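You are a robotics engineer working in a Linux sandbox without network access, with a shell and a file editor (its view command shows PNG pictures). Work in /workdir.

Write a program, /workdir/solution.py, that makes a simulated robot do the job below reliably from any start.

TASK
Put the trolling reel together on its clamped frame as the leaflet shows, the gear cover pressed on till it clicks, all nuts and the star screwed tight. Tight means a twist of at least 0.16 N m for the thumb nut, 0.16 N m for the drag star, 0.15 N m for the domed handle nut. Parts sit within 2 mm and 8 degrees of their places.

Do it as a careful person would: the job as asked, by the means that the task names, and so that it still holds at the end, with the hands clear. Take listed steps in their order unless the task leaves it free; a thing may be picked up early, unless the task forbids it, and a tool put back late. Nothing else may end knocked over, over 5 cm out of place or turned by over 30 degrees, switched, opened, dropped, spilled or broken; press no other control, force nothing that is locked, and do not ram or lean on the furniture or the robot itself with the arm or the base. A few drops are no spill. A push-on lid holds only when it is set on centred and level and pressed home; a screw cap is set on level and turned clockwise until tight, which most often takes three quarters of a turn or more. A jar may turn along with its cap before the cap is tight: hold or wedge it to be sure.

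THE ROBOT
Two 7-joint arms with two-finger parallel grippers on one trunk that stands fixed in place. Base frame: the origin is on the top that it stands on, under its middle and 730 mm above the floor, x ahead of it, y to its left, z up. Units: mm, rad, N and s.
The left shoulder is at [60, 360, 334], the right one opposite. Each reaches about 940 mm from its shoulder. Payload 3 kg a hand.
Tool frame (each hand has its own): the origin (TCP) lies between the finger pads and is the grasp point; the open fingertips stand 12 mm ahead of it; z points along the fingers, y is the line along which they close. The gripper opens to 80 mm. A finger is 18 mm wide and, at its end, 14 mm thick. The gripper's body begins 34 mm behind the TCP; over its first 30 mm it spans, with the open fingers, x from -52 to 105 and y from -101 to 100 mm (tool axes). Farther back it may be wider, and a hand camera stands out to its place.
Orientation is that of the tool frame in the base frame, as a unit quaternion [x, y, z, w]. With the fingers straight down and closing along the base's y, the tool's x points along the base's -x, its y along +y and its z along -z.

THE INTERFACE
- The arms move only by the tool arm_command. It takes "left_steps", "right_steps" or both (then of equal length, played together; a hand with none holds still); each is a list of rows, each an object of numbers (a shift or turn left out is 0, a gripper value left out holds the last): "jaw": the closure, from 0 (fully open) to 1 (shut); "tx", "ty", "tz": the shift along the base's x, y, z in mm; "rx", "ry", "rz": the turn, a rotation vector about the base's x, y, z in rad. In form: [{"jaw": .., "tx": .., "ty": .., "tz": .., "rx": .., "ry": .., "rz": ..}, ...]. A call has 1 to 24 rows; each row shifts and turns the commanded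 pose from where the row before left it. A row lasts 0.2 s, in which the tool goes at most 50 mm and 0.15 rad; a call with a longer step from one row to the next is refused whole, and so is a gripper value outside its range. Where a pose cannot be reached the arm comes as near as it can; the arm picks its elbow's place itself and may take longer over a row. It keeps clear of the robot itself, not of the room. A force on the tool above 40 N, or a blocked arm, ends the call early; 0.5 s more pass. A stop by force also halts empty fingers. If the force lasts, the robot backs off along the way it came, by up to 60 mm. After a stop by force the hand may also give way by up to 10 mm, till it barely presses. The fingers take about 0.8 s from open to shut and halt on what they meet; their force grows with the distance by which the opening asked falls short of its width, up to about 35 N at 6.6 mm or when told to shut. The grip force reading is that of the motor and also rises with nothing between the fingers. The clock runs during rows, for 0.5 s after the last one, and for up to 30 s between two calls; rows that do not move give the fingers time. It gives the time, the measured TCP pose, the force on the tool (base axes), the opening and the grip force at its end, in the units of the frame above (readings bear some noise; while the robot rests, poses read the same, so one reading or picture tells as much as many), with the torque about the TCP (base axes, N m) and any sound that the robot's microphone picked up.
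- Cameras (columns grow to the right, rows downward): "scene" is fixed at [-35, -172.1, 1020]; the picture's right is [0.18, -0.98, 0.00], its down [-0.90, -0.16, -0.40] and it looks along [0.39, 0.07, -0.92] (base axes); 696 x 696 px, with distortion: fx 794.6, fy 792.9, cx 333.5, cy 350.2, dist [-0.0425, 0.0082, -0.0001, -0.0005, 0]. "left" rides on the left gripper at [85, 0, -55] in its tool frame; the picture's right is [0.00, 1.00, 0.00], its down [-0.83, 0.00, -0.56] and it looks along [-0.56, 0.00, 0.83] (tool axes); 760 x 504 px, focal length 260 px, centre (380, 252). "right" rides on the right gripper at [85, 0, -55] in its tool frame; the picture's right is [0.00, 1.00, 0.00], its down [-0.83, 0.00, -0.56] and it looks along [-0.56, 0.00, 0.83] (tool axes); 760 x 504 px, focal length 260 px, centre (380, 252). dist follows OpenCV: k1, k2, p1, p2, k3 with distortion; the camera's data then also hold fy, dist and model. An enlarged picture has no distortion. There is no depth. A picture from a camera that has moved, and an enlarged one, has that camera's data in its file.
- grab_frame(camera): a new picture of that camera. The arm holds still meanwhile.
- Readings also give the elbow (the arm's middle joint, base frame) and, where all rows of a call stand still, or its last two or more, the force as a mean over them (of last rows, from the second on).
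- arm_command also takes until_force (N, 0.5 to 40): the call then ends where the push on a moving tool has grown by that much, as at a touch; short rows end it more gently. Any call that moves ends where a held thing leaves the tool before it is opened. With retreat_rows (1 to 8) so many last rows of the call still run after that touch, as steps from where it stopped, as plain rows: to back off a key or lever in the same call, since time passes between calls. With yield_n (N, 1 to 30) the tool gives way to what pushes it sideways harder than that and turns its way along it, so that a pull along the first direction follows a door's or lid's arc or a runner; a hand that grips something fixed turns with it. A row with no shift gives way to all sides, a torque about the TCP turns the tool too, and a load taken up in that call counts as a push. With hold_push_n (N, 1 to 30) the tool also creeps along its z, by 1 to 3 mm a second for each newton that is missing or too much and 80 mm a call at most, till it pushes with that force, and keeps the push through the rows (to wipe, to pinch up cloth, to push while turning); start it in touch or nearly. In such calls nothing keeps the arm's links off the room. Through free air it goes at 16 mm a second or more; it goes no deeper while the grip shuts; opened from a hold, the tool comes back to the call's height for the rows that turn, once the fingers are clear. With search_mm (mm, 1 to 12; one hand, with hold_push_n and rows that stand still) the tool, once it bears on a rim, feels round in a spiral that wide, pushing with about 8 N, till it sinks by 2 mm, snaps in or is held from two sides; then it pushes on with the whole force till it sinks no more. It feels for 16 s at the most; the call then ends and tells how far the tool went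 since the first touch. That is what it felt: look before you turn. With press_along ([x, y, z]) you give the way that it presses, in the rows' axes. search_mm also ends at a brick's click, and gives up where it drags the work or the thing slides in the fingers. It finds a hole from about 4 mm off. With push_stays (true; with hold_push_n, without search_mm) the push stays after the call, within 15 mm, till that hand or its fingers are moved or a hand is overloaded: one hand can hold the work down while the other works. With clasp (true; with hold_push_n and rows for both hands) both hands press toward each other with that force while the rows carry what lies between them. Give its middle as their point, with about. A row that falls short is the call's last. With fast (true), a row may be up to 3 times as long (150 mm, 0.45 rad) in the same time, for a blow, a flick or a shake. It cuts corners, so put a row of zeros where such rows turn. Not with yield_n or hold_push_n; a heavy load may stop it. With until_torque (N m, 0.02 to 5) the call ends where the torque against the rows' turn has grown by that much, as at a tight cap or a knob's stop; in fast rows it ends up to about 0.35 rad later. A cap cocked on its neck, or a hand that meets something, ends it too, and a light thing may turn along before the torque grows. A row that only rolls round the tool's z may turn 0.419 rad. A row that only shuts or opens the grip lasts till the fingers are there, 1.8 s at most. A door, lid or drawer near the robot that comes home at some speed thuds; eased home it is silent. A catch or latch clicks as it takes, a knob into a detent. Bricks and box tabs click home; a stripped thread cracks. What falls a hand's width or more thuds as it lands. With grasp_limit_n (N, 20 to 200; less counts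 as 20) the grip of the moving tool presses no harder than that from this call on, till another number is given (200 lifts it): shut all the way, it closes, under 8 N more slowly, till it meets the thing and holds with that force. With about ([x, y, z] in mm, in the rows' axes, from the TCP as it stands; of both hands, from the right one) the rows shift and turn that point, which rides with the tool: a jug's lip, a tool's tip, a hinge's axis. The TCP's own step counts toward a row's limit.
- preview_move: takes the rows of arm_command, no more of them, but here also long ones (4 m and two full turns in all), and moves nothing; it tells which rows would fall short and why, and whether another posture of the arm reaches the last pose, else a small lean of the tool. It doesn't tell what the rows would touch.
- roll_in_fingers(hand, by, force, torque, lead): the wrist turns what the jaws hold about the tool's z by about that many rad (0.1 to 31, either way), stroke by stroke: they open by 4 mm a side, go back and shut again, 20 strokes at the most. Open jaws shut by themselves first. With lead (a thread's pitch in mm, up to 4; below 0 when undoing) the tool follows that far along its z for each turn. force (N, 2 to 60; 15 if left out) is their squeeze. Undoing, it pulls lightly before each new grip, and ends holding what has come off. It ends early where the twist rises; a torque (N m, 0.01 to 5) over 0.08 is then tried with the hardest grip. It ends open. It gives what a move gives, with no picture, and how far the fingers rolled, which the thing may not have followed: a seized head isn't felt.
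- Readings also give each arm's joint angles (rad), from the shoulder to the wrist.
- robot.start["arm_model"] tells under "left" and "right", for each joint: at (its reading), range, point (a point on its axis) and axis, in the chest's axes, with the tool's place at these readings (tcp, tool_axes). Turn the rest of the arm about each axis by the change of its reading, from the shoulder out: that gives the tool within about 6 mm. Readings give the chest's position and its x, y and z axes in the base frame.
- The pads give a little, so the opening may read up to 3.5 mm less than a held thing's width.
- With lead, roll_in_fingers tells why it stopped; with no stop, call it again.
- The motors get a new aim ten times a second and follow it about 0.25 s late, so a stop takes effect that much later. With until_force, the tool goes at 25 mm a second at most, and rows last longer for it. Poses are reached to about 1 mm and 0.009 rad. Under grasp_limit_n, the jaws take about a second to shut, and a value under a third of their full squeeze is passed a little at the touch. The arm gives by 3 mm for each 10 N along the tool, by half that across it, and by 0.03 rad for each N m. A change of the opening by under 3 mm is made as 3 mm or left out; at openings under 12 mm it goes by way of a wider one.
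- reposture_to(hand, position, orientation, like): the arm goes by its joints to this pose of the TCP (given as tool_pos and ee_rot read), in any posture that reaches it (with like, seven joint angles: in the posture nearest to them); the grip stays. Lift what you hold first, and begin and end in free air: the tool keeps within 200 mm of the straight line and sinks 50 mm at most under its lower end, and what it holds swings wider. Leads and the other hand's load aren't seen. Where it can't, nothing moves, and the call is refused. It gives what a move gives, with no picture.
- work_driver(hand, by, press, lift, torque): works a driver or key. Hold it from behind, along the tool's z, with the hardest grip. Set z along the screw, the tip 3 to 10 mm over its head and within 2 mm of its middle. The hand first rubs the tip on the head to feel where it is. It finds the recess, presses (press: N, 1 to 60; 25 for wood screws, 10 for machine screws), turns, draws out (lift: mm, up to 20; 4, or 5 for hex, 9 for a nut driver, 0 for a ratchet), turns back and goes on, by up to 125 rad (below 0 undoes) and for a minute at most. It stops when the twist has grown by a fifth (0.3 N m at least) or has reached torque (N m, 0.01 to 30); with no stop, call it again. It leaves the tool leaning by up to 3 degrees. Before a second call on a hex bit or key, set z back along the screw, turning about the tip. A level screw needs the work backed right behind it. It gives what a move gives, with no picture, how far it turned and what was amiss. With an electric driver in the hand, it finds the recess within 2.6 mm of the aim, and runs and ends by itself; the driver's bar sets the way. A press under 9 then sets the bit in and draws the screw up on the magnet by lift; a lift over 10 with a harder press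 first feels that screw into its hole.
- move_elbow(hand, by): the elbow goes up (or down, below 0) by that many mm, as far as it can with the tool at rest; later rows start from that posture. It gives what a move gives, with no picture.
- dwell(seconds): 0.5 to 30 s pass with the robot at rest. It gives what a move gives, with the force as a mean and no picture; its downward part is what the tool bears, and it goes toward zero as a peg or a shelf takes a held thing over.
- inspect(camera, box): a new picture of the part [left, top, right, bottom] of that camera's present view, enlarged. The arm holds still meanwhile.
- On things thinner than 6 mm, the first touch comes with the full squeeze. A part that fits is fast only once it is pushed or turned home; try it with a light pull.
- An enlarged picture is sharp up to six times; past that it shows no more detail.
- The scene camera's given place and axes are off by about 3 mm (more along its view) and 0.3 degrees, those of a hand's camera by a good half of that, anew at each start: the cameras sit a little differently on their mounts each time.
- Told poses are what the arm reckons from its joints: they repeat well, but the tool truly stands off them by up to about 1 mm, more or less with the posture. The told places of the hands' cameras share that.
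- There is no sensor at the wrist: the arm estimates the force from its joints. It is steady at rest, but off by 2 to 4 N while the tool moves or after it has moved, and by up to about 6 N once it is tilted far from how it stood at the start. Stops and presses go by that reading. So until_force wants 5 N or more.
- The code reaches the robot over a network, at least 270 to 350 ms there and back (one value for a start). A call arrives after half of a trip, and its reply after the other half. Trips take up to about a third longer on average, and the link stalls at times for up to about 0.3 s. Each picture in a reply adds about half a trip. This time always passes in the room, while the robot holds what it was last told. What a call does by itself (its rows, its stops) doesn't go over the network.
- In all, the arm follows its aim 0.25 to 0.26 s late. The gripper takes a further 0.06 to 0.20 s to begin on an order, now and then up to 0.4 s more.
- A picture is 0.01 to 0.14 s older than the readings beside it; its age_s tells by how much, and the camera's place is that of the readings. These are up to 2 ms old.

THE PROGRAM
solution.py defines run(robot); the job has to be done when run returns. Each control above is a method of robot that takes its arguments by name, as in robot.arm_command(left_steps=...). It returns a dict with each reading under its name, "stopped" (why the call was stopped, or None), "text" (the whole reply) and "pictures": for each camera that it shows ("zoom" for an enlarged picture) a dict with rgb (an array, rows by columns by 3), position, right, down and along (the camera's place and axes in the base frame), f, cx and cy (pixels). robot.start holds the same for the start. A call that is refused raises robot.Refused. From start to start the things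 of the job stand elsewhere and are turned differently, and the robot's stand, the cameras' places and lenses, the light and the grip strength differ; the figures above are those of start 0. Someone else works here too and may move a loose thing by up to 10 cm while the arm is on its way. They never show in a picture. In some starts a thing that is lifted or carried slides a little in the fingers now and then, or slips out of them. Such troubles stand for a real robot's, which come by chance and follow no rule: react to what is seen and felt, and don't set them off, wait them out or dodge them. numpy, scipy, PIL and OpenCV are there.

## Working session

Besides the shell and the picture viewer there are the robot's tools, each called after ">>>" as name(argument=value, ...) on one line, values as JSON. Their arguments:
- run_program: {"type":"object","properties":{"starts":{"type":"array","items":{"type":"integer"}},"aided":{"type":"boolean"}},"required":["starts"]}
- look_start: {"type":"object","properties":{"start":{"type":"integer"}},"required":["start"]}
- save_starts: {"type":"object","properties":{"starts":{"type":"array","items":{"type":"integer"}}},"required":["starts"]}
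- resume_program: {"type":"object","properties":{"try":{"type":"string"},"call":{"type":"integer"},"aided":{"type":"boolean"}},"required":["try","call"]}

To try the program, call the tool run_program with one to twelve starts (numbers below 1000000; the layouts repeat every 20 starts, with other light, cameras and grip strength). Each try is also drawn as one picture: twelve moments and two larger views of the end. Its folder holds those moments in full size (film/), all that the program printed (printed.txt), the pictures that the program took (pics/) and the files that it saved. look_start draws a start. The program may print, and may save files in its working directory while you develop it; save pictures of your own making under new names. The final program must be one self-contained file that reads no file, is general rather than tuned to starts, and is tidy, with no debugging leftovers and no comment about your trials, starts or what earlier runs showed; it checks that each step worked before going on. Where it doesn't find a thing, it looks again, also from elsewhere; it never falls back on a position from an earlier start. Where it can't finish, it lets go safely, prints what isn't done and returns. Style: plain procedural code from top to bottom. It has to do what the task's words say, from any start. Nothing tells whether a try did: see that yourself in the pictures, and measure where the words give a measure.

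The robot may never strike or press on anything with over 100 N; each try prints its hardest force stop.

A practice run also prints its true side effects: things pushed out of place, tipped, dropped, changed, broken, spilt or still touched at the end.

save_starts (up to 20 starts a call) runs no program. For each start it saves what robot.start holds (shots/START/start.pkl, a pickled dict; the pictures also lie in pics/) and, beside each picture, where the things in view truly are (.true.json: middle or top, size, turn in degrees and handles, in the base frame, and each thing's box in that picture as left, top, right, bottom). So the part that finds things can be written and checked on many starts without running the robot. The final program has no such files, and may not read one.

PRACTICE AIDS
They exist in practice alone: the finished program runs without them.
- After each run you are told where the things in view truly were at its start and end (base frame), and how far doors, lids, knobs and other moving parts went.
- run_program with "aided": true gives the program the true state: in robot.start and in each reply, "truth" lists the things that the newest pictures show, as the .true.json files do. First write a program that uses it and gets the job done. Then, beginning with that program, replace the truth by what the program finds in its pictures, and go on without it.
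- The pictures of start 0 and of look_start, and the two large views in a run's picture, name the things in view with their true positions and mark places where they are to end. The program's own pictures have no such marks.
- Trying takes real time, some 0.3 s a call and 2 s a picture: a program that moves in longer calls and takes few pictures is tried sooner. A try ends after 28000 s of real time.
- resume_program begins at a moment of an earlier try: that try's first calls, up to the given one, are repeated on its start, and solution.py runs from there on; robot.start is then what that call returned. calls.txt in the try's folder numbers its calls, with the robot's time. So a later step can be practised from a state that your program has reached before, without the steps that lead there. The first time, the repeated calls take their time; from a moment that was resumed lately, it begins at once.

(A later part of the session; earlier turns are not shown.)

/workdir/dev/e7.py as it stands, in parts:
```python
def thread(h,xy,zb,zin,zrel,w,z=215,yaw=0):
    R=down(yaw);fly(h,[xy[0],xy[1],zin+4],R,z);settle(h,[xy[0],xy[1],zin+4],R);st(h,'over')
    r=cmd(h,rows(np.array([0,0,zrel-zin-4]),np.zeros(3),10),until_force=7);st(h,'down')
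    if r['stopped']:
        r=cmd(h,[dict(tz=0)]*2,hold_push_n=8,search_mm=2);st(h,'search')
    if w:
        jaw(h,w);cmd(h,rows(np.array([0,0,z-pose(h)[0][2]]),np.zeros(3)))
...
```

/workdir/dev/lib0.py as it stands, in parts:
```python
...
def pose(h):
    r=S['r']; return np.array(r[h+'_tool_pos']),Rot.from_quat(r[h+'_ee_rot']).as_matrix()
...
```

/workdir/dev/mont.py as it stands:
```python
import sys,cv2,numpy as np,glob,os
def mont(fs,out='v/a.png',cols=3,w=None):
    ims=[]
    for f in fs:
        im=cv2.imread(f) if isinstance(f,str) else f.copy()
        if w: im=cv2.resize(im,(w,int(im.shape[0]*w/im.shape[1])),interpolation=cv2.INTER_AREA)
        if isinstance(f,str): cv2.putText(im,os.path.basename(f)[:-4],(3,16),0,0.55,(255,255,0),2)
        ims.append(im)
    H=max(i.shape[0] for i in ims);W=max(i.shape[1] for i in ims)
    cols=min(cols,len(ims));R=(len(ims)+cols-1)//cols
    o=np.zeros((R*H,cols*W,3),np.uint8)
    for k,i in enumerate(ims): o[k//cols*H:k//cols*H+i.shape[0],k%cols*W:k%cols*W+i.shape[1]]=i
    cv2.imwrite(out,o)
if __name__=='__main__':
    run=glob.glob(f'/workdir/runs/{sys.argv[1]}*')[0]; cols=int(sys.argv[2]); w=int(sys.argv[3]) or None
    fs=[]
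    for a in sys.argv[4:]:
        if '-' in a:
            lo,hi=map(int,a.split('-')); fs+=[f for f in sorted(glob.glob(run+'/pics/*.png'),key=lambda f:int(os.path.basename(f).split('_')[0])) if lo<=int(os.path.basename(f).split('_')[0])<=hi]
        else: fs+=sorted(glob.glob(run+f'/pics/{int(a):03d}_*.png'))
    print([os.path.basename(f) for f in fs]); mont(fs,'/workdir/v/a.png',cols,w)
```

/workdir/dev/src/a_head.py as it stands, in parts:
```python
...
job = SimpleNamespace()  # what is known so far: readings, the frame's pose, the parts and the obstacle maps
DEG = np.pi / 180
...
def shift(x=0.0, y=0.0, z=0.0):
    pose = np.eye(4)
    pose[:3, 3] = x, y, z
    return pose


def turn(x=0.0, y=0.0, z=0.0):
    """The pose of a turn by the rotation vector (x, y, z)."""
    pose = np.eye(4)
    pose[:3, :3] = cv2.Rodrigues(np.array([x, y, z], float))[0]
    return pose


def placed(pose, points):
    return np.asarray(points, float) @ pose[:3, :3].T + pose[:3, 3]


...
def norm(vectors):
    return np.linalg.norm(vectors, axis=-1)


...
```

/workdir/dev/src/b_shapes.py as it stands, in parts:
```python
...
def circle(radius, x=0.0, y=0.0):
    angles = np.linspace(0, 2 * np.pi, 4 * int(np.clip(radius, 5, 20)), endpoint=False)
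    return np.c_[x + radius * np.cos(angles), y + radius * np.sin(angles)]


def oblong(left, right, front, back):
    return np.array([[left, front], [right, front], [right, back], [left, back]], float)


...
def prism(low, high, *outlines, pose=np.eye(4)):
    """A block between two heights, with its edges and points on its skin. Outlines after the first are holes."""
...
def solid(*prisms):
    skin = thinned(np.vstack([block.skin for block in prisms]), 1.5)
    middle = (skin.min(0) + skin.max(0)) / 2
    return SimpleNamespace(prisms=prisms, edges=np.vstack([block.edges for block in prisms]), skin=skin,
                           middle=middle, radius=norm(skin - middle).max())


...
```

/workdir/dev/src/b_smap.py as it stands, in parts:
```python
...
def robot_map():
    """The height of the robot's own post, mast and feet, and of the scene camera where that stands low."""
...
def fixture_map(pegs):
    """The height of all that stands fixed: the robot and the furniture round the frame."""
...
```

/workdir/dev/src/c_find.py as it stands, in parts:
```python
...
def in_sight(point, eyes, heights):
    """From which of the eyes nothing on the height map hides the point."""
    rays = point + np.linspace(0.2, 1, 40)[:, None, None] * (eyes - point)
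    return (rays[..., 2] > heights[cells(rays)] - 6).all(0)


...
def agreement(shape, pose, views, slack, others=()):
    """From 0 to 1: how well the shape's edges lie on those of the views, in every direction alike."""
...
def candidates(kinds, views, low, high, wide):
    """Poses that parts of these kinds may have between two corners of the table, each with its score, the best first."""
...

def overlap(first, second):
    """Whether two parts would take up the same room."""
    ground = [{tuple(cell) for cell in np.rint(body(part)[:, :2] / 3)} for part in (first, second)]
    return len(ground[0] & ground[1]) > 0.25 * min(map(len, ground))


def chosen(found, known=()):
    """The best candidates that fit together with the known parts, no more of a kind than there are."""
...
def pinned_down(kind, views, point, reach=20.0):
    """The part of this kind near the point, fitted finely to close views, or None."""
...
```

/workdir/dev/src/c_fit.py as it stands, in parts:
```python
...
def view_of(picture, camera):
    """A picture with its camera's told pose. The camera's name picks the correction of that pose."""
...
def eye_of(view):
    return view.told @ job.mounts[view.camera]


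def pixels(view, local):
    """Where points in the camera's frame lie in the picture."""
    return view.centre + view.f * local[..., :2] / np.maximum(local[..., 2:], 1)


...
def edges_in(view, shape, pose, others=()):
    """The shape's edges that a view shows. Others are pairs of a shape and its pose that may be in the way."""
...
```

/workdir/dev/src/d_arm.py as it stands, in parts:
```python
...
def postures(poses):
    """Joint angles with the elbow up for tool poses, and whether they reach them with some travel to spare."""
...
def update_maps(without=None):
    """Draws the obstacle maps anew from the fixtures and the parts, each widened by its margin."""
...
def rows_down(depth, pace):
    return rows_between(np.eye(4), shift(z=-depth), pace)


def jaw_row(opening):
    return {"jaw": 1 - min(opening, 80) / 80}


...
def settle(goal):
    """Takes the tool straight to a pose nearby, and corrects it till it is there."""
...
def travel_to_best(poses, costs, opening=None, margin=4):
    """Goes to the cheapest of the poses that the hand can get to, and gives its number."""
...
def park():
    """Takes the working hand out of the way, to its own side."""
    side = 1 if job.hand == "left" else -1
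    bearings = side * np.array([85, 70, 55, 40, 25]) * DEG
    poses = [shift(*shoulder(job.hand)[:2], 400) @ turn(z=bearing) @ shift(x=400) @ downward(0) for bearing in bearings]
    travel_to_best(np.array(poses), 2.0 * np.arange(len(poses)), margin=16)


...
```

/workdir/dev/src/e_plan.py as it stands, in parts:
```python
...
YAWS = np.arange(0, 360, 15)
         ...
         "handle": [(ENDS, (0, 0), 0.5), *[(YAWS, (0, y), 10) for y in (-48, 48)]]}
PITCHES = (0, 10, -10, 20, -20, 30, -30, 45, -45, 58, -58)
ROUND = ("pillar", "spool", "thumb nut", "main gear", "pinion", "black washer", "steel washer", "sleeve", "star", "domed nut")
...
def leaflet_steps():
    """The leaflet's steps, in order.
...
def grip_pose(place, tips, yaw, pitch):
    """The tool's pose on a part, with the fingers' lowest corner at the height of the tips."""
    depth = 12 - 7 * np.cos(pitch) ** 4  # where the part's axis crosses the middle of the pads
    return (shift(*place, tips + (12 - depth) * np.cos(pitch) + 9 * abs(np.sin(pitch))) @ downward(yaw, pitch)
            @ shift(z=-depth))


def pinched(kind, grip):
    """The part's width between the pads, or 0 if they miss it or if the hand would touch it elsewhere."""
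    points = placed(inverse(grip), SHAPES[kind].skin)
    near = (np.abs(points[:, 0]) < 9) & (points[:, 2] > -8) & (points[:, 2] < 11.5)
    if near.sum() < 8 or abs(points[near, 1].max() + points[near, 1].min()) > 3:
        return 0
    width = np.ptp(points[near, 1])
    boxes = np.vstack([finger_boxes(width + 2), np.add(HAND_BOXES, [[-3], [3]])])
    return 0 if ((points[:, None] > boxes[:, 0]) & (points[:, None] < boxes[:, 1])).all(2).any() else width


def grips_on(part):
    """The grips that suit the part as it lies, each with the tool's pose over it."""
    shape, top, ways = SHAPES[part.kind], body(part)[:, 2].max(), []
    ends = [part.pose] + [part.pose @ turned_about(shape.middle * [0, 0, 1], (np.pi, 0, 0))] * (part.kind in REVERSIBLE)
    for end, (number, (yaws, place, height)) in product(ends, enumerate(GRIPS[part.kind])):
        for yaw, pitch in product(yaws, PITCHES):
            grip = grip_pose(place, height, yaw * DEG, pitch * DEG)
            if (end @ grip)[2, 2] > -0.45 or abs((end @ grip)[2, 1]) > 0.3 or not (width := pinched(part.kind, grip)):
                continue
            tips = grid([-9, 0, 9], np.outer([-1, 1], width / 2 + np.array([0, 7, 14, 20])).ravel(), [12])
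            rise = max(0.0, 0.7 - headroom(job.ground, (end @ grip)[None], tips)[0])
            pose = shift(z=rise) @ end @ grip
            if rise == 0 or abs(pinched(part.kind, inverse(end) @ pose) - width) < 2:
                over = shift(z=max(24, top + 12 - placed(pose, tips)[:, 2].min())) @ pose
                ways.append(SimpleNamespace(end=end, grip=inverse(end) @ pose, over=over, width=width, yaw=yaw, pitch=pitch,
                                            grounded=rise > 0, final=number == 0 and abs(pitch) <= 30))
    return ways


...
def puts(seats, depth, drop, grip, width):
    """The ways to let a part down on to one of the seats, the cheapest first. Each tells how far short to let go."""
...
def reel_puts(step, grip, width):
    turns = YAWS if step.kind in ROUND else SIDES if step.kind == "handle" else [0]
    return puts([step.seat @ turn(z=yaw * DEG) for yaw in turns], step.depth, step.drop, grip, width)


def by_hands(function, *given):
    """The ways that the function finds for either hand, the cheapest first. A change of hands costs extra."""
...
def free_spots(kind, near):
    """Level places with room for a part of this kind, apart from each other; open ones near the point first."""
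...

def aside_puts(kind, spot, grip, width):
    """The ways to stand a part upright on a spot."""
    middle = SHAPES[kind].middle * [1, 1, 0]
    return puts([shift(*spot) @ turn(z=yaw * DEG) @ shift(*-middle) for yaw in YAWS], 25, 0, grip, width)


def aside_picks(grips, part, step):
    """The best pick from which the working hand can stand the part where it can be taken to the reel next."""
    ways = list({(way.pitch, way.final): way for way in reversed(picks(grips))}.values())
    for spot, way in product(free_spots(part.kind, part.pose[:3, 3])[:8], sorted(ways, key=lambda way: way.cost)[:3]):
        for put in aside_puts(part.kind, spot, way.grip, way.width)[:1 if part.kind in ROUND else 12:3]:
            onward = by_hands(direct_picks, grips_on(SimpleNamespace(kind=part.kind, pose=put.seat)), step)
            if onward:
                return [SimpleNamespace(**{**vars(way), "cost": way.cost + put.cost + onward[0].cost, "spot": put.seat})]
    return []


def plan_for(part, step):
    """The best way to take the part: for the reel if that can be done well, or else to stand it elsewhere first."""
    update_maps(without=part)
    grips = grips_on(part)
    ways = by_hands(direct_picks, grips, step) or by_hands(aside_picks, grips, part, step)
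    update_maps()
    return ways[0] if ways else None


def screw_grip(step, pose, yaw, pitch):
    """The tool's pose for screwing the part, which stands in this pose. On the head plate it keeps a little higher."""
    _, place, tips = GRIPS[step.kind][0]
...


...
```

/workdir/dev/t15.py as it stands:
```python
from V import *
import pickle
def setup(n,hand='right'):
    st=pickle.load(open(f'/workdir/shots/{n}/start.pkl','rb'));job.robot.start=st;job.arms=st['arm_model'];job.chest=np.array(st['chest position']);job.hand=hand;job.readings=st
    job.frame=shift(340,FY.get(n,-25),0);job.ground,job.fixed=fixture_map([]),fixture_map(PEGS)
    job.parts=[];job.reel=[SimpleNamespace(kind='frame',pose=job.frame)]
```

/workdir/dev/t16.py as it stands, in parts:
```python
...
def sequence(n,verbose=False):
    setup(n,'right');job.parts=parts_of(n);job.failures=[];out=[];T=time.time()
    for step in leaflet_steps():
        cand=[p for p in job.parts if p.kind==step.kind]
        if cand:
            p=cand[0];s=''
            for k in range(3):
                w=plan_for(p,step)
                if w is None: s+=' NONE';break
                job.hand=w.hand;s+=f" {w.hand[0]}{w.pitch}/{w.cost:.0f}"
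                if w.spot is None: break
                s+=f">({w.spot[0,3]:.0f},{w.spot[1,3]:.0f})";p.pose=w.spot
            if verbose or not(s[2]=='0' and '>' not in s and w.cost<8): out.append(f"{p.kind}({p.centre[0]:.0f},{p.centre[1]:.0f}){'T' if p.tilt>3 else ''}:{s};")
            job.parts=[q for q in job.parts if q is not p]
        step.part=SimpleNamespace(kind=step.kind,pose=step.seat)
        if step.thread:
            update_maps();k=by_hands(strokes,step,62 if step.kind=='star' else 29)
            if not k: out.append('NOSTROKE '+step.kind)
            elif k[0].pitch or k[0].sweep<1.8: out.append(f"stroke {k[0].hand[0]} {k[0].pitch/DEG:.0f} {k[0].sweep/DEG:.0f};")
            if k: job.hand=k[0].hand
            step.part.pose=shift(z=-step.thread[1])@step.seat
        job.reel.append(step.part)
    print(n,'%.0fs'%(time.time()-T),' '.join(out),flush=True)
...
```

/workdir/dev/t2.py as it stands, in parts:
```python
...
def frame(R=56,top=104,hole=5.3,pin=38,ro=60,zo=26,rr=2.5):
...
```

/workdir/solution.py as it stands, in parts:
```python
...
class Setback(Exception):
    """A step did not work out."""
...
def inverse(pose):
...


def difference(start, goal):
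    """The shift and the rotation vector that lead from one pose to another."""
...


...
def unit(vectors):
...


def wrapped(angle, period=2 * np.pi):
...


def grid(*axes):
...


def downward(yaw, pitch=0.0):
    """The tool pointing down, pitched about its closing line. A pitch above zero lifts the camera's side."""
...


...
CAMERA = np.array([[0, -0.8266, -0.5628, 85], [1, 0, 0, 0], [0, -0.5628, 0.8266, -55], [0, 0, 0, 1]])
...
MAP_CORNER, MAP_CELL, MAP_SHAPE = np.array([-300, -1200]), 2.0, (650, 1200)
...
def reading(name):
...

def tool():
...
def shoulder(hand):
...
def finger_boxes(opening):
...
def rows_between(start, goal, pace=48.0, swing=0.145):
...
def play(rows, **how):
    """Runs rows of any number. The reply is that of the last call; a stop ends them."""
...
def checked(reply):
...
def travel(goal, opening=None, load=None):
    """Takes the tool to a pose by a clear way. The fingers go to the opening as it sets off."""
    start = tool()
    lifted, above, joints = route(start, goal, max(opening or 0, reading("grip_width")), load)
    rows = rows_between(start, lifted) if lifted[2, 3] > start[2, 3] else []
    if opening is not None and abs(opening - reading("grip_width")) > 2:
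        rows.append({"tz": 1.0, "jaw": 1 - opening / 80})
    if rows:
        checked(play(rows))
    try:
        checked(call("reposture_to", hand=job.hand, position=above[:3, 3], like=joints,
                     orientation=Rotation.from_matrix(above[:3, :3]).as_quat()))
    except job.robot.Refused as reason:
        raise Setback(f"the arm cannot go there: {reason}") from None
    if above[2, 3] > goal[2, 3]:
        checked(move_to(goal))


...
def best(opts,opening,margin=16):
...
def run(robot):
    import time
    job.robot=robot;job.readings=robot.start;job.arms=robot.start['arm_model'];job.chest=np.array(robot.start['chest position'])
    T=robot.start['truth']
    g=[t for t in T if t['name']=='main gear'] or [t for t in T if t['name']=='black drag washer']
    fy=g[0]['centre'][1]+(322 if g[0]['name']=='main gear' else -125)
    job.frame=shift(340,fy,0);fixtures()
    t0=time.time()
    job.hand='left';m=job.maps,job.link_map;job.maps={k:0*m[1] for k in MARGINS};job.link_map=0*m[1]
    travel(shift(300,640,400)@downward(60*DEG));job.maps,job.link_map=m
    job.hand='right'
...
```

```bash
cd /workdir/dev && python3 - <<'E'
def sub(f,a,b):
    s=open(f).read();assert a in s,(f,a);open(f,'w').write(s.replace(a,b,1))
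f='src/e_plan.py'
sub(f,'PITCHES = (0, 10, -10, 20, -20, 30, -30, 45, -45, 58, -58)','PITCHES = (0, 10, -10, 20, -20, 30, -30, 38, -38, 45, -45, 52, -52, 58)')
sub(f,'near = (np.abs(points[:, 0]) < 9) & (points[:, 2] > -8) & (points[:, 2] < 11.5)','near = (np.abs(points - [0, 0, 1.75]) < [9, 42, 9.75]).all(1)')
sub(f,'final=number == 0 and abs(pitch) <= 30','final=number == 0 and abs(pitch) <= 52')
s=open(f).read()
a=s.index('def aside_puts');b=s.index('def aside_picks')
s=s[:a]+'''def aside_puts(kind, spot, grip, width):
    """The ways to stand a part on a spot. A squat part in a steep grip is set down leaning, and rights itself."""
    shape, pitch = SHAPES[kind], np.arcsin(grip[2, 0])
    lean = 0 if kind in ("foot", "pillar") else (-pitch - 18 * DEG).clip(0, 24 * DEG)
    rest = turn(*lean * grip[:3, 1]) @ shift(*-shape.middle)
    rest[2, 3] -= placed(rest, shape.skin)[:, 2].min()
    return puts([shift(*spot) @ turn(z=yaw * DEG) @ rest for yaw in YAWS], 25, 0, grip, width)


def levelled(kind, pose):
    """The pose that a part takes when it is let go in this one."""
    shape = SHAPES[kind]
    x, y, _ = placed(pose, shape.middle)
    return (shift(x, y, placed(pose, shape.skin)[:, 2].min()) @ turn(z=np.arctan2(-pose[0, 1], pose[1, 1]))
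            @ shift(*-shape.middle[:2]))


'''+s[b:]
s=s.replace('SimpleNamespace(kind=part.kind, pose=put.seat)','SimpleNamespace(kind=part.kind, pose=levelled(part.kind, put.seat))')
s=s.replace('''def plan_for(part, step):
    """The best way to take the part: for the reel if that can be done well, or else to stand it elsewhere first."""
    update_maps(without=part)
    grips = grips_on(part)
    ways = by_hands(direct_picks, grips, step) or by_hands(aside_picks, grips, part, step)
    update_maps()
    return ways[0] if ways else None
''','''def plan_for(part, step, aside):
    """The best way to take the part: for the reel if that can be done, or else to stand it elsewhere first."""
    update_maps(without=part)
    grips = grips_on(part)
    ways = (not aside and by_hands(direct_picks, grips, step)) or by_hands(aside_picks, grips, part, step)
    update_maps()
    return ways[0] if ways else None


def shut_in(part, steps):
    """Whether the part will be much harder to take than now, once the reel has grown up to its step."""
    before = steps[:max(number for number, step in enumerate(steps) if step.kind == part.kind)]
    grips, parts, reel, costs = grips_on(part), job.parts, job.reel, []
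    later = [other for other in parts if other.kind == part.kind or all(step.kind != other.kind for step in before)]
    for job.parts, job.reel in ((later, [SimpleNamespace(kind=step.kind, pose=step.seat) for step in before]), (parts, reel)):
        update_maps(without=part)
        costs.append(min([way.cost for way in by_hands(picks, grips)], default=99))
    return costs[0] > costs[1] + 4
''')
open(f,'w').write(s)
s=open('t16.py').read()
s=s.replace('''    for step in leaflet_steps():
        cand''','''    steps=leaflet_steps()
    for step in steps:
        if step.kind=='head plate':
            for p in job.parts:
                if p.kind!='head plate' and norm(p.pose[:2,3]-job.frame[:2,3])<220 and shut_in(p,steps):
                    w=plan_for(p,[s for s in steps if s.kind==p.kind][0],True)
                    out.append(f"EARLY {p.kind}({p.centre[0]:.0f},{p.centre[1]:.0f}) "+(f"{w.hand[0]}{w.pitch}>({w.spot[0,3]:.0f},{w.spot[1,3]:.0f});" if w else 'NONE;'))
                    if w: p.pose=levelled(p.kind,w.spot)
        cand''').replace('plan_for(p,step)','plan_for(p,step,False)').replace('p.pose=w.spot','p.pose=levelled(p.kind,w.spot)').replace("w.cost<8","w.cost<11").replace("s[2]=='0'","(s[2]=='0' or s[2:4]=='10' or s[2:5]=='-10')")
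open('t16.py','w').write(s)
E
python3 - <<'E'
import sys;sys.path.insert(0,'/workdir/dev')
from V import *
for p in (20,-20):
    g=grip_pose((0,0),2,.3,p*DEG);print(p,np.arcsin(g[2,0])/DEG, np.arcsin((turn(*.1*g[:3,1])@g)[2,0])/DEG)
E
export OMP_NUM_THREADS=1; (timeout 570 python3 t16.py 0 1 2 3 4 5 6 7 8 9 > /tmp/a.txt 2>&1 &  timeout 570 python3 t16.py 10 11 12 13 14 15 16 17 18 19 > /tmp/b.txt 2>&1; wait); cat /tmp/a.txt /tmp/b.txt
```

```text
20 19.999999999999996 25.72957795130823
-20 -20.000000000000007 -14.270422048691778
0 99s EARLY cover(468,-7) r10>(148,127); thumb nut(86,41): NONE;
1 96s handle(239,-47): l0/7>(410,-215) l0/3;
2 100s EARLY thumb nut(454,-45) r0>(380,165); cover(334,-171): l52/14; handle(281,-203)T: l-52/15>(405,-214) l0/3;
3 79s sleeve(205,-551): r30/8; cover(222,-196): r38/11; handle(225,-484): l-20/10>(150,-195) l0/3;
4 117s thumb nut(110,-37): r-20/7; cover(325,-142): l-10/11>(418,-213) l0/6; handle(230,4): l-10/10>(170,5) l10/5;
10 70s foot(480,-459): r0/12>(466,-449) r30/9; spool(450,-730): r20/6; thumb nut(130,-482): r45/10; stroke l -10 60; thumb nut(176,-448): r58/28>(230,-665) r20/8; stroke r 20 70; pinion(266,-211): l-20/9; steel washer(287,-260): r20/8; stroke r 10 120; handle(282,-600)T: r-45/17>(405,-615) r20/6; stroke r 10 145;
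11 90s foot(484,237)T: NONE; sleeve(221,-8): r30/8; cover(108,-27): r-20/10;
12 97s EARLY pinion(483,-39) r10>(380,165);
13 77s sleeve(414,-548): r30/9; handle(188,-483)T: l-20/10>(150,-195) l0/3;
14 96s cover(312,-147): l30/9;
15 92s thumb nut(98,38): r-20/11;
```

```bash
cd /workdir/dev && cat > src/f_look.py <<'E'


# ---------------------------------------------------------------------------------------------------- looking

SMALL = ("thumb nut", "pinion", "sleeve", "domed nut")  # these may be mistaken for each other from afar


def picture(point, radius):
    """An enlarged picture of the point's surroundings from the working hand."""
    lens = job.robot.start["pictures"][job.hand]
    size, local = np.array(lens["rgb"].shape[1::-1]), placed(inverse(tool() @ CAMERA), point)
    half = np.clip(lens["f"] * radius * norm(local) / local[2] ** 2 / size[1], 1 / 12, 1 / 2) * size
    middle = (lens["f"] * local[:2] / local[2] + [lens["cx"], lens["cy"]]).clip(half, size - half)
    reply = call("inspect", camera=job.hand, box=np.r_[middle - half, middle + half].astype(int).tolist())
    view = view_of(reply["pictures"]["zoom"], job.hand)
    fingers = [prism(low[2], high[2], oblong(low[0], high[0], low[1], high[1])) for low, high in finger_boxes(reading("grip_width"))]
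    view.blockers = [(solid(*fingers), tool())]
    return view


def look(point, radius, distance, slant=0.0, unlike=None):
    """Takes the hand's camera to a clear place, about that far from the point and at that slant, and takes a picture.

    Unlike is a view whose line of sight is to be avoided.
    """
    poses, costs = [], []
    for yaw, pitch, ray, farther in product(YAWS[::2], (0, 15, 30, 45, -15), (5, 20, 35), (1, 1.4)):
        pose = downward(yaw * DEG, pitch * DEG)
        way = pose[:3, :3] @ [np.sin(ray * DEG), 0, -np.cos(ray * DEG)]
        poses.append(shift(*(point + farther * distance * way - pose[:3, :3] @ CAMERA[:3, 3])) @ pose)
        costs.append(abs(np.arccos(way[2].clip(0, 1)) - slant) * 6 + abs(pitch) / 45 + ray / 70 + 4 * (farther - 1))
    poses = np.array(poses)
    eyes = (poses @ CAMERA)[:, :3, 3]
    costs += 5 * ~in_sight(point, eyes, job.maps[2])
    if unlike:
        costs += 15 * (0.55 - norm(unit(eyes - point) - unit(eye_of(unlike)[:3, 3] - point))).clip(0)
    travel_to_best(poses, costs, 80)
    return picture(point, radius)


def two_looks(point, radius, slant):
    first = look(point, radius, 110 + 1.5 * radius / 2, slant)
    return [first, look(point, radius, 110 + 1.5 * radius / 2, 40 * DEG, first)]


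def find_frame():
    """Finds the frame roughly by its square base, from high above."""
    job.ground = job.fixed = robot_map()
    job.unseen = LEAFLET_TOP + 15
    update_maps()
    for hand in HANDS[::-1]:
        job.hand = hand
        park()
    for hand, places in (("right", (-400, -100)), ("left", (400, 100)), ("right", (-550, -250, 50))):
        use(hand)
        views = [look(np.array([340.0, y, 0]), 300, 500) for y in places]
        job.ground = job.fixed = np.zeros(MAP_SHAPE, np.float32)
        found = candidates(["stand"], views, np.array([100, min(places) - 250]), np.array([600, max(places) + 250]), True)
        job.ground = job.fixed = robot_map()
        if found and found[0].score > 0.3:
            pose = found[0].pose
            return shift(*pose[:2, 3]) @ turn(z=wrapped(np.arctan2(pose[1, 0], pose[0, 0]), np.pi / 2))
    raise Setback("the frame was not found")


def calibrate():
    """Looks at the frame from all sides, to learn how the working hand's camera sits. Gives the frame's pose and the views."""
    side, foot, views = 1 if job.hand == "right" else -1, shoulder(job.hand) * [1, 1, 0], []
    away = job.frame[:3, 3] - foot
    for height, yaw in ((240, 0), (240, 150), (140, 150), (140, 60), (140, -30)):
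        choices = grid(np.arange(-120, 121, 20), (0, 20, -20, 40, -40))
        poses = [shift(*(foot + away + out * unit(away) + [0, 0, height]))
                 @ downward(np.arctan2(away[1], away[0]) + side * (yaw + more) * DEG) for out, more in choices]
        travel_to_best(np.array(poses), np.abs(choices) @ [0.05, 0.1], 80)
        views.append(picture(placed(job.frame, [0, 0, 60]), 75))
    pose = fit(SHAPES["frame"], job.frame, views, [10, 10, 1, 0.003, 0.003, 0.05], (12, 6))
    pose = fit(SHAPES["frame"], pose, views, [5, 5, 1, 0.003, 0.003, 0.05], (6, 3, 1.5, 0.8, 0.6), mount=True)
    if agreement(SHAPES["frame"], pose, views, 0.5) < 0.3:
        raise Setback("the frame does not look as it should")
    return pose, views


def set_frame(pose):
    job.frame = pose
    job.ground, job.fixed = fixture_map([]), fixture_map(PEGS)
    update_maps()


def nearest_hand(point):
    return min(HANDS, key=lambda hand: norm(shoulder(hand) - point))


def survey(views=()):
    """Looks over the whole workplace, each time from other places, and lists the loose parts anew."""
    use(nearest_hand(job.frame[:3, 3]))
    job.surveys += 1
    aside = 40 * (job.surveys > 1) * np.array([np.cos(2.4 * job.surveys), np.sin(2.4 * job.surveys), 0])
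    views = list(views)
    for row, x in enumerate((-230, -40, 150)):
        views += [look(placed(job.frame, [x, y, 0]) + aside, 170, 330) for y in (-250, 0, 250)[::(-1) ** row]]
    kinds = [kind for kind in GRIPS if sum(part.kind == kind for part in job.reel) < COUNTS.get(kind, 1)]
    found = candidates(kinds, views, job.frame[:2, 3] - [330, 380], job.frame[:2, 3] + [290, 340], True)
    for part, (kind, place) in product(found, job.mistakes):
        part.score *= 0.5 if part.kind == kind and norm(middle_of(part) - place) < 15 else 1
    job.parts = chosen([part for part in found if part.score > 0.1], job.reel)[len(job.reel):]
    job.unseen = 0
    update_maps()


def examine(part):
    """Looks at a loose part from close by and corrects its pose. A part that is not there is struck off the list."""
    point = middle_of(part)
    views = two_looks(point, SHAPES[part.kind].radius + 15, 0)
    found = pinned_down(part.kind, views, point)
    rivals = [pinned_down(kind, views, point, 8) for kind in SMALL if part.kind in SMALL and kind != part.kind]
    if not found or found.score < max([0.35] + [rival.score - 0.05 for rival in rivals if rival]):
        job.mistakes.append((part.kind, point))
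        job.parts = [other for other in job.parts if other is not part]
        raise Setback(f"the {part.kind} is not where it was seen")
    part.pose = found.pose
    update_maps()
    return views


def seen_on_reel(step, pose, rises):
    """Looks at the step's part on the reel. Gives its pose, which is the given one or higher by about one of the rises."""
    shape = SHAPES[step.kind]
    others = [(SHAPES[part.kind], part.pose) for part in job.reel if part is not step.part]
    views = two_looks(placed(pose, shape.middle), shape.radius + 10, 40 * DEG)
    fits = [refined(step.kind, shift(z=rise) @ pose @ turn(z=yaw), views, [0.5, 0.5, 1.5, 0.01, 0.01, 0.1], (2, 1, 0.6), others)
            for rise, yaw in product(rises, np.arange(0, 60, 12) * DEG if step.kind == "star" else [0])]
    found, score = max(fits, key=lambda pair: pair[1])
    return found if score > 0.2 else None
E
cat > src/g_job.py <<'E'


# ---------------------------------------------------------------------------------------------------- handling

def check_hold():
    if abs(reading("grip_width") + 1.1 - job.held.width) > 3.5:
        raise Setback(f"the {job.held.part.kind} is not in the hand as it should be")


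def take(part, way, views):
    """Grips the part, after a last look from right above it, and lifts it clear."""
    update_maps(without=part)
    travel(way.over, way.opening)
    last = picture(middle_of(part), SHAPES[part.kind].radius + 10)
    if refined(part.kind, part.pose, [last], [1.5, 1.5, 0.5, 0.01, 0.01, 0.03], (3, 1.5, 0.7))[1] < 0.2:
        raise Setback(f"the {part.kind} has moved")
    change = refined(part.kind, part.pose, [*views, last], [2, 2, 1, 0.003, 0.003, 0.03], (2, 1, 0.6))[0] @ inverse(part.pose)
    goal = change @ way.end @ way.grip
    settle(change @ way.over)
    play(rows_between(tool(), shift(z=4) @ goal, 5) + rows_down(4 + 2 * way.grounded, 1), until_force=7)
    if tool()[2, 3] > goal[2, 3] + 2.5:
        raise Setback(f"the fingers met something on their way down to the {part.kind}")
    play([jaw_row(0)])
    off_x, _, off_z = (inverse(goal) @ tool())[:3, 3]
    job.held = SimpleNamespace(part=part, grip=way.grip @ shift(x=off_x, z=off_z), width=way.width)
    job.parts = [other for other in job.parts if other is not part]
    check_hold()
    checked(play(rows_between(goal, change @ way.over, 8), until_force=20))
    check_hold()


def has_slid():
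    """Looks at the part in the hand, corrects the grip and tells whether that has changed by much."""
    check_hold()
    kind, hand = job.held.part.kind, tool()
    pose = hand @ inverse(job.held.grip)
    views = [picture(placed(pose, SHAPES[kind].middle), SHAPES[kind].radius + 6)]
    found, score = refined(kind, pose, views, [0.5, 0.2, 0.5, 0.004, 0.015, 0.015], (1.5, 0.8, 0.5), axes=hand[:3, :3])
    for x, z, pitch in grid((-4, 0, 4), (0, 5), (-0.2, 0, 0.2)):
        seed = hand @ shift(x=x, z=z) @ turn(y=pitch) @ job.held.grip.T.T.__array__() * 0 if False else hand @ shift(x=x, z=z) @ turn(y=pitch) @ inverse(job.held.grip)
        other, rival = refined(kind, seed, views, [3, 0.3, 3, 0.004, 0.15, 0.05], (4, 2, 1, 0.5), axes=hand[:3, :3])
        if rival * 0.8 > score:
            found, score = other, rival * 0.8
    job.held.grip = inverse(found) @ hand
    move, spin = difference(pose, found)
    return norm(move) > 3 or norm(spin) > 0.1


def let_go():
    """Opens the fingers a little and draws them up and away."""
    part, opening = job.held.part, job.held.width + 7
    part.pose, job.held = tool() @ inverse(job.held.grip), None
    play([jaw_row(opening)])
    checked(play(rows_down(-22, 8)))
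    return part


def set_aside(spot):
    """Stands the held part on a free spot."""
    travel(shift(z=35) @ spot @ job.held.grip)
    has_slid()
    goal = spot @ job.held.grip
    settle(shift(z=15) @ goal)
    play(rows_down(20, 1.5), until_force=6)
    part = let_go()
    part.pose = levelled(part.kind, part.pose)
    job.parts.append(part)
    update_maps()


def let_down(height):
    """Feels the held part down till the tool is at the height, and tells whether it got there."""
    for _ in range(2):
        play(rows_down(tool()[2, 3] - height + 1.5, 2), until_force=7)
        if tool()[2, 3] > height + 2.2:
            play(rows_down(0, 1) * 3, hold_push_n=10, search_mm=3, press_along=[0, 0, -1])
        if tool()[2, 3] < height + 2.2:
            return True
    return False


def put_on(step):
    """Carries the held part to its seat, lets it down on to it and lets go."""
    for _ in range(5):
        ways = reel_puts(step, job.held.grip, job.held.width)
        if not ways:
            break
        seat = ways[0].seat
        travel(shift(z=step.depth + 10) @ seat @ job.held.grip)
        if has_slid():
            continue
        settle(shift(z=step.depth + 3) @ seat @ job.held.grip)
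        if let_down((seat @ job.held.grip)[2, 3] + ways[0].short):
            check_hold()
            step.part = let_go()
            step.part.pose = seat
            job.reel.append(step.part)
            return update_maps()
        checked(play(rows_down(tool()[2, 3] - (seat @ job.held.grip)[2, 3] - step.depth - 10, 8)))
    raise Setback(f"the {step.kind} does not go on")


def fetch(part, step, aside=False):
    """Takes the part with the hand that suits it best. Gives the spot to stand it on if it cannot go straight on the reel."""
    way = plan_for(part, step, aside)
    for _ in range(3):
        use(way.hand if way else job.hand)
        views = examine(part)
        way = plan_for(part, step, aside)
        if not way:
            break
        if way.hand == job.hand:
            take(part, way, views)
            return way.spot
    raise Setback(f"the hand cannot get at the {part.kind}")


def check_seat(step):
    """Makes sure by sight that the step's part is on its seat."""
    pose = seen_on_reel(step, step.part.pose, np.arange(0, step.depth, 3))
    if pose is None or abs(pose[2, 3] - step.seat[2, 3]) > 2:
        job.reel = [part for part in job.reel if part is not step.part]
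        step.part = None
        raise Setback(f"the {step.kind} is not on its seat")
    if step.kind == "star":
        step.part.pose = pose


def click_home(step):
    """Presses the cover down with the fingertips on both sides of the sleeve, till it clicks."""
    poses = np.array([step.seat @ shift(z=36) @ downward(yaw * DEG) for yaw in YAWS])
    for force in (20, 30, 38):
        travel_to_best(shift(z=30) @ poses, np.zeros(len(poses)), 25)
        settle(shift(*step.seat[:2, 3], step.seat[2, 3] + 42) @ shift(*-tool()[:3, 3]) @ tool())
        reply = play(rows_down(24, 1), until_force=force)
        checked(play(rows_down(-30, 8)))
        if "snap" in reply["text"] or "click" in reply["text"]:
            return
    raise Setback("the cover does not click")


def screw(step, stroke, turns, opening):
    """Turns the step's part clockwise, stroke by stroke. Tells whether the twist stopped it before the turns were done."""
    pose, lead = step.part.pose, step.thread[0]
    travel(shift(z=20) @ screw_grip(step, pose, stroke.yaw, stroke.pitch), opening)
    count = int(np.ceil(stroke.sweep / (0.145 if stroke.pitch else 0.4)))
    for _ in range(int(np.ceil(turns * 2 * np.pi / stroke.sweep))):
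        sunk = np.linspace(0, min(lead * stroke.sweep / 2 / np.pi, max(pose[2, 3] - step.seat[2, 3] + step.thread[1], 0)), count + 1)
        poses = [screw_grip(step, shift(z=-depth) @ pose, yaw, stroke.pitch)
                 for depth, yaw in zip(sunk, np.linspace(stroke.yaw, stroke.yaw - stroke.sweep, count + 1))]
        rows = [rows_between(first, second, swing=1)[0] for first, second in zip(poses, poses[1:])]
        if norm(difference(tool(), poses[0])[0]) > 3:
            checked(play(rows_between(tool(), poses[0], 4), until_force=10))
        reply = play(rows_between(tool(), poses[0]) + [jaw_row(0)] + rows, until_torque=0.35)
        if not opening - 22 < reading("grip_width") < opening - 4:
            raise Setback(f"the fingers missed the {step.kind}")
        stops = 0
        while reply["stopped"] and stops < 2:
            done = np.argmin([norm(difference(tool(), other)[1]) for other in poses])
            stops += 1
            reply = play(rows[min(done, count - 1):], until_torque=0.35)
        done = np.argmin([norm(difference(tool(), other)[1]) for other in poses])
        pose = shift(z=-sunk[done]) @ pose
        back = [{key: -value for key, value in row.items()} for row in rows[:done]][::-1]
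        checked(play([jaw_row(opening)] + ([] if reply["stopped"] else back)))
        if reply["stopped"]:
            break
    checked(play(rows_down(-20, 8)))
    return bool(reply["stopped"])


def tighten(step):
    """Screws the step's part down till it is seen to be home and felt to be tight."""
    lead, way_down = step.thread
    home, was_home = step.seat[2, 3] - way_down, False
    opening = 62 if step.kind == "star" else 29
    for _ in range(4):
        update_maps(without=step.part)
        ways = by_hands(strokes, step, opening)
        update_maps()
        if not ways:
            break
        use(ways[0].hand)
        tight = screw(step, ways[0], max(step.part.pose[2, 3] - home, 0) / lead + 1.5, opening)
        pose = seen_on_reel(step, shift(z=-way_down) @ step.seat, np.arange(0, way_down + 2, 1.5))
        if pose is None:
            break
        step.part.pose = pose
        is_home = pose[2, 3] < home + 1.0
        if is_home and (tight or was_home):
            return update_maps()
        was_home = is_home
    raise Setback(f"the {step.kind} does not get tight")


def recover():
    """Gets the hand free after a setback, and stands what it still holds on a free spot."""
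    job.failures.append((job.hand, job.aim))
    if job.held and abs(reading("grip_width") + 1.1 - job.held.width) < 6:
        held = job.held
        update_maps()
        for spot in free_spots(held.part.kind, tool()[:3, 3])[:8]:
            for put in aside_puts(held.part.kind, spot, held.grip, held.width)[:1]:
                return set_aside(put.seat)
    job.held = None
    play([jaw_row(reading("grip_width") + 8)])
    play(rows_down(-25, 8))
    update_maps()


def persist(action, *given):
    """Tries an action till it works, a few times at the most."""
    for attempt in range(8):
        try:
            return action(*given)
        except Setback as reason:
            print(f"{reason}; trying again")
            if attempt == 7:
                raise
        for _ in range(3):
            try:
                recover()
                break
            except Setback as reason:
                print(reason)


def do_step(step):
    """Does what is left of one step of the leaflet."""
    while not step.part:
        if not any(part.kind == step.kind for part in job.parts):
            survey()
        parts = [part for part in job.parts if part.kind == step.kind]
        if not parts:
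            raise Setback(f"the {step.kind} was not found")
        spot = fetch(max(parts, key=lambda part: part.score), step)
        if spot is None:
            put_on(step)
        else:
            set_aside(spot)
    check_seat(step)
    if step.kind == "cover":
        click_home(step)
    if step.thread:
        tighten(step)


def clear_the_way(steps):
    """Moves away the parts that the growing reel would shut in."""
    for part in list(job.parts):
        if norm(middle_of(part) - job.frame[:3, 3]) < 220 and shut_in(part, steps):
            set_aside(fetch(part, next(step for step in steps if step.kind == part.kind), True))


def get_ready():
    set_frame(find_frame())
    job.unseen = 105
    update_maps()
    first = nearest_hand(job.frame[:3, 3])
    use(next(hand for hand in HANDS if hand != first))
    other = calibrate()[0]
    use(first)
    pose, views = calibrate()
    job.biases[next(hand for hand in HANDS if hand != first)] += (pose - other)[:3, 3]
    set_frame(pose)
    job.reel = [SimpleNamespace(kind="frame", pose=pose)]
    survey(views)


def run(robot):
    vars(job).update(robot=robot, readings=robot.start, arms=robot.start["arm_model"], chest=np.array(robot.start["chest position"]),
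                     hand=HANDS[0], held=None, aim=np.eye(4), parts=[], reel=[], failures=[], mistakes=[], surveys=0,
                     mounts={hand: np.eye(4) for hand in HANDS}, biases={hand: np.zeros(3) for hand in HANDS})
    steps, done = [], 0
    try:
        persist(get_ready)
        steps = leaflet_steps()
        for step in steps:
            if step.kind == "head plate":
                persist(clear_the_way, steps)
            persist(do_step, step)
            done += 1
        print("The reel is put together.")
    except Setback as reason:
        print(f"Stopped, because {reason}. Not done:", ", ".join(step.kind for step in steps[done:]) or "everything")
    persist(park)
E
python3 - <<'E'
def sub(f,a,b):
    s=open(f).read();assert a in s,(f,a);open(f,'w').write(s.replace(a,b,1))
sub('src/g_job.py',' @ job.held.grip.T.T.__array__() * 0 if False else hand @ shift(x=x, z=z) @ turn(y=pitch)','')
sub('src/c_find.py','def overlap(','''def middle_of(part):
    return placed(part.pose, SHAPES[part.kind].middle)


def overlap(''')
E
cat > zdev.py <<'E'


# ======== dev logging
import time as _t
_log=open('log.txt','w',buffering=1);_T0=_t.time();np.set_printoptions(precision=1,suppress=True,linewidth=200)
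def note(*a): print('%.0f'%job.readings.get('clock',0),*a,file=_log)
def _ps(p): return f"{p[:3,3]} y{np.arctan2(-p[0,1],p[1,1])/DEG:.1f} t{np.arccos(min(1,abs(p[2,2])))/DEG:.1f}"
_call=call
def call(name,**g):
    try: r=_call(name,**g)
    except Setback as e: note('  REFUSED',name,g.get('position'),str(e)[:230]);raise
    if name in('arm_command','reposture_to'):
        ex=' | '.join(l[:150] for l in r['text'].split('\n') if not l.startswith(('clock','left_','right_','chest','left j','right j','stops so far')))
        opt=' '.join(f'{k[:9]}={v}' for k,v in g.items() if k in('until_force','until_torque','hold_push_n','search_mm'))
        note('   .',job.hand[0],name[:3],opt,_ps(tool()),'F',reading('ft_force'),'Tz%.2f'%reading('torque')[2],'w',reading('grip_width'),ex.replace('the force on the tool changed by as much as was asked','UF').replace('the commanded pose','~'))
    return r
_n=[0]
def _ov(view,shape,pose,others=(),size=330):
    into=inverse(eye_of(view))@pose
    u=pixels(view,placed(into,shape.skin));c=(u.min(0)+u.max(0))/2;h=np.ptp(u,axis=0).max()/2*1.3+15
    s=size/2/h;M=np.array([[s,0,size/2-s*c[0]],[0,s,size/2-s*c[1]]])
    im=cv2.warpAffine(view.levels[0][...,::-1],M,(size,size),flags=cv2.INTER_LINEAR)
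    im=(255*(im/255.)**.7).astype(np.uint8)
    for p in pixels(view,placed(into,edges_in(view,shape,pose,others)[:,0])): cv2.circle(im,tuple(np.rint((M@[*p,1])*8).astype(int)),8,(0,255,0),-1,cv2.LINE_AA,3)
    return im
_last=[]
_refined=refined
def refined(kind,pose,views,spread,reaches,others=(),axes=np.eye(3)):
    r=_refined(kind,pose,views,spread,reaches,others,axes);_last.append((kind,r[0],r[1],views,others));return r
def _save(tag,kind,pose,views,others=()):
    _n[0]+=1;im=np.hstack([_ov(v,SHAPES[kind],pose,others) for v in views[:3]]);cv2.putText(im,f'{_n[0]} {tag} {kind}',(2,14),0,.5,(255,255,0),1)
    cv2.imwrite(f'o{_n[0]:03d}_{tag}.jpg',im);return f'o{_n[0]}'
def _wrap(name,after=None):
    f=globals()[name]
    def g(*a,**k):
        _last.clear();t=_t.process_time();pre=job.held.grip.copy() if job.held else None
        try: r=f(*a,**k)
        except Setback as e:
            note('SETBACK in',name,':',e)
            if _last and name in('examine','take','check_seat'):
                b=max([l for l in _last if l[0]==_last[0][0]],key=lambda l:l[2]);note('  best',b[0],_ps(b[1]),'%.2f'%b[2],_save('fail',b[0],b[1],b[3],b[4]))
            raise
        if after: note(name,after(r,a,pre),'cpu%.1f'%(_t.process_time()-t))
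        _last.clear();return r
    globals()[name]=g
def _ex(r,a,pre):
    p=a[0];sc={}
    for l in _last: sc[l[0]]=max(sc.get(l[0],0),round(float(l[2]),2))
    return f"{p.kind} {_ps(p.pose)} {sc} {_save('ex',p.kind,p.pose,r)}"
def _sl(r,a,pre):
    k=job.held.part.kind;d=pre@inverse(job.held.grip);d=inverse(job.held.grip)@inverse(inverse(pre));b=max(_last[1:],key=lambda l:l[2])
    e=difference(inverse(pre),inverse(job.held.grip));eb=difference(tool()@inverse(pre),b[1]);R=tool()[:3,:3].T
    return f"{k} {r} d{e[0]} r{e[1]/DEG} tight{_last[0][2]:.2f} loose{b[2]:.2f} d{R@eb[0]} r{R@eb[1]/DEG} {_save('held',k,tool()@inverse(job.held.grip),_last[0][3])}"
def _seen(r,a,pre):
    b=max(_last,key=lambda l:l[2]);o=[l[2] for l in _last if abs(l[1][2,3]-b[1][2,3])>1.5]
    return f"{a[0].kind} off{b[1][:3,3]-a[0].seat[:3,3]} {_ps(b[1])} s{b[2]:.2f} next{max(o+[0]):.2f} {_save('seen',b[0],b[1],b[3],b[4])}"
_wrap('examine',_ex);_wrap('has_slid',_sl);_wrap('seen_on_reel',_seen)
_wrap('take',lambda r,a,p:f"{a[0].kind} hover{_last[0][2]:.2f} all{_last[1][2]:.2f} d{_last[1][1][:3,3]-a[0].pose[:3,3]} w{reading('grip_width')}/{a[1].width:.1f}")
_wrap('plan_for',lambda r,a,p:f"{a[0].kind} "+(f"{r.hand} yaw{r.yaw} pitch{r.pitch} open{r.opening} cost{r.cost:.1f} spot{None if r.spot is None else r.spot[:3,3]}" if r else 'NONE'))
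_wrap('find_frame',lambda r,a,p:_ps(r)+str([round(float(l[2]),2) for l in _last]))
_wrap('calibrate',lambda r,a,p:f"{job.hand} {_ps(r[0])} mount{job.mounts[job.hand][:3,3]} s{agreement(SHAPES['frame'],r[0],r[1],.5):.2f}")
_wrap('survey',lambda r,a,p:' '.join(f"{q.kind.split()[0]}({middle_of(q)[0]:.0f},{middle_of(q)[1]:.0f}){q.score:.2f}" for q in job.parts))
_wrap('screw',lambda r,a,p:f"{a[0].kind} {job.hand} pitch{a[1].pitch/DEG:.0f} sweep{a[1].sweep/DEG:.0f} turns{a[2]:.1f} tight={r}")
_wrap('do_step',lambda r,a,p:f"DONE {a[0].kind} real{_t.time()-_T0:.0f}")
for _f in('put_on','set_aside','check_seat','click_home','tighten','recover','fetch'): _wrap(_f)
E
cat > build.sh <<'E'
#!/bin/bash
# build.sh [extra files]: dev build;  build.sh final
cd /workdir
if [ "$1" = final ]; then cat dev/src/*.py > solution.py; else cat dev/src/*.py dev/zdev.py "$@" > solution.py; fi
python3 dev/lint.py
E
chmod +x build.sh; ./build.sh; cat lint.py | head -30
```

```text
"""report global names that are used but never defined"""
import sys,symtable,builtins
src=open(sys.argv[1] if len(sys.argv)>1 else 'solution.py').read()
top=symtable.symtable(src,'s','exec')
have={s.get_name() for s in top.get_symbols() if s.is_assigned() or s.is_imported() or s.is_namespace()}|set(dir(builtins))
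used=set()
def walk(t):
    for s in t.get_symbols():
        if s.is_referenced() and (s.is_global() or t is top):
            used.add(s.get_name())
            if s.get_name() not in have: print('undefined',s.get_name(),'in',t.get_name())
    for c in t.get_children(): walk(c)
walk(top)
if len(sys.argv)>2: print('unused',sorted(have-set(dir(builtins))-used))
```

```bash
cd /workdir/dev && cat > x_probe.py <<'E'

def run(robot):
    vars(job).update(robot=robot, readings=robot.start, arms=robot.start["arm_model"], chest=np.array(robot.start["chest position"]),
                     hand=HANDS[0], held=None, aim=np.eye(4), parts=[], reel=[], failures=[], mistakes=[], surveys=0,
                     mounts={hand: np.eye(4) for hand in HANDS}, biases={hand: np.zeros(3) for hand in HANDS})
    import json
    f=find_frame();set_frame(f);job.unseen=105;update_maps();out=[]
    def prev(goal,tag):
        mid=shift(z=70)@goal;rows=[]
        for a,b in((tool(),mid),(mid,goal)):
            m,s=difference(a,b);rows.append(dict(zip(("tx","ty","tz","rx","ry","rz"),map(float,np.r_[m,s]))))
        r=robot.preview_move(**{job.hand+'_steps':rows});out.append(dict(tag=tag,hand=job.hand,pose=goal.tolist(),text=r['text'],keys=list(r)))
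    if f[1,3]>-100:
        for hand in HANDS:
            use(hand)
            for yaw in (0,45,-45,90,-90,180):
                try: travel(shift(250,40,200)@downward(yaw*DEG))
                except Setback as e: note(e);continue
                for xy in((86,41),(100,40),(120,40),(140,40),(110,0),(130,0),(150,0),(66,110),(42,106),(80,80)):
                    for pitch in(-20,0,20,38,52):
                        g=shift(*xy,14)@downward(yaw*DEG,pitch*DEG)
                        if postures(g)[1][0]: prev(g,[xy,yaw,pitch])
            if hand=='right':
                for p,yaw in(((230,0,150),0),((120,130,150),30),((120,-130,200),-30)):
                    try: look(np.array([40.,0,60]),110,260,70*DEG,None if yaw==0 else v) if 0 else None
                    except Setback: pass
                v=look(np.array([40.,0,60]),110,260,60*DEG);v=look(np.array([40.,0,60]),110,260,60*DEG,v);v=look(np.array([60.,30,30]),110,200,20*DEG)
    else:
        use('left')
        for yaw in (0,-45,-90,-135,180):
            try: travel(shift(330,-250,220)@downward(yaw*DEG))
            except Setback as e: note(e);continue
            for p in((289,-425,113),(340,-425,113),(370,-425,130),(196,-369,50),(238,-299,14),(233,-420,14),(262,-238,20)):
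                for pitch in(-20,-10,0,10,20):
                    g=shift(*p)@downward(yaw*DEG,pitch*DEG)
                    if postures(g)[1][0]:
                        prev(g,[p,yaw,pitch])
                        if p[0] in(289,196) and pitch in(-10,10):
                            try: travel(shift(z=70 if p[0]==289 else 100)@g)
                            except Setback as e: note(e)
    json.dump(out,open('probe.json','w'))
E
./build.sh dev/x_probe.py
```

```text
(no output)
```

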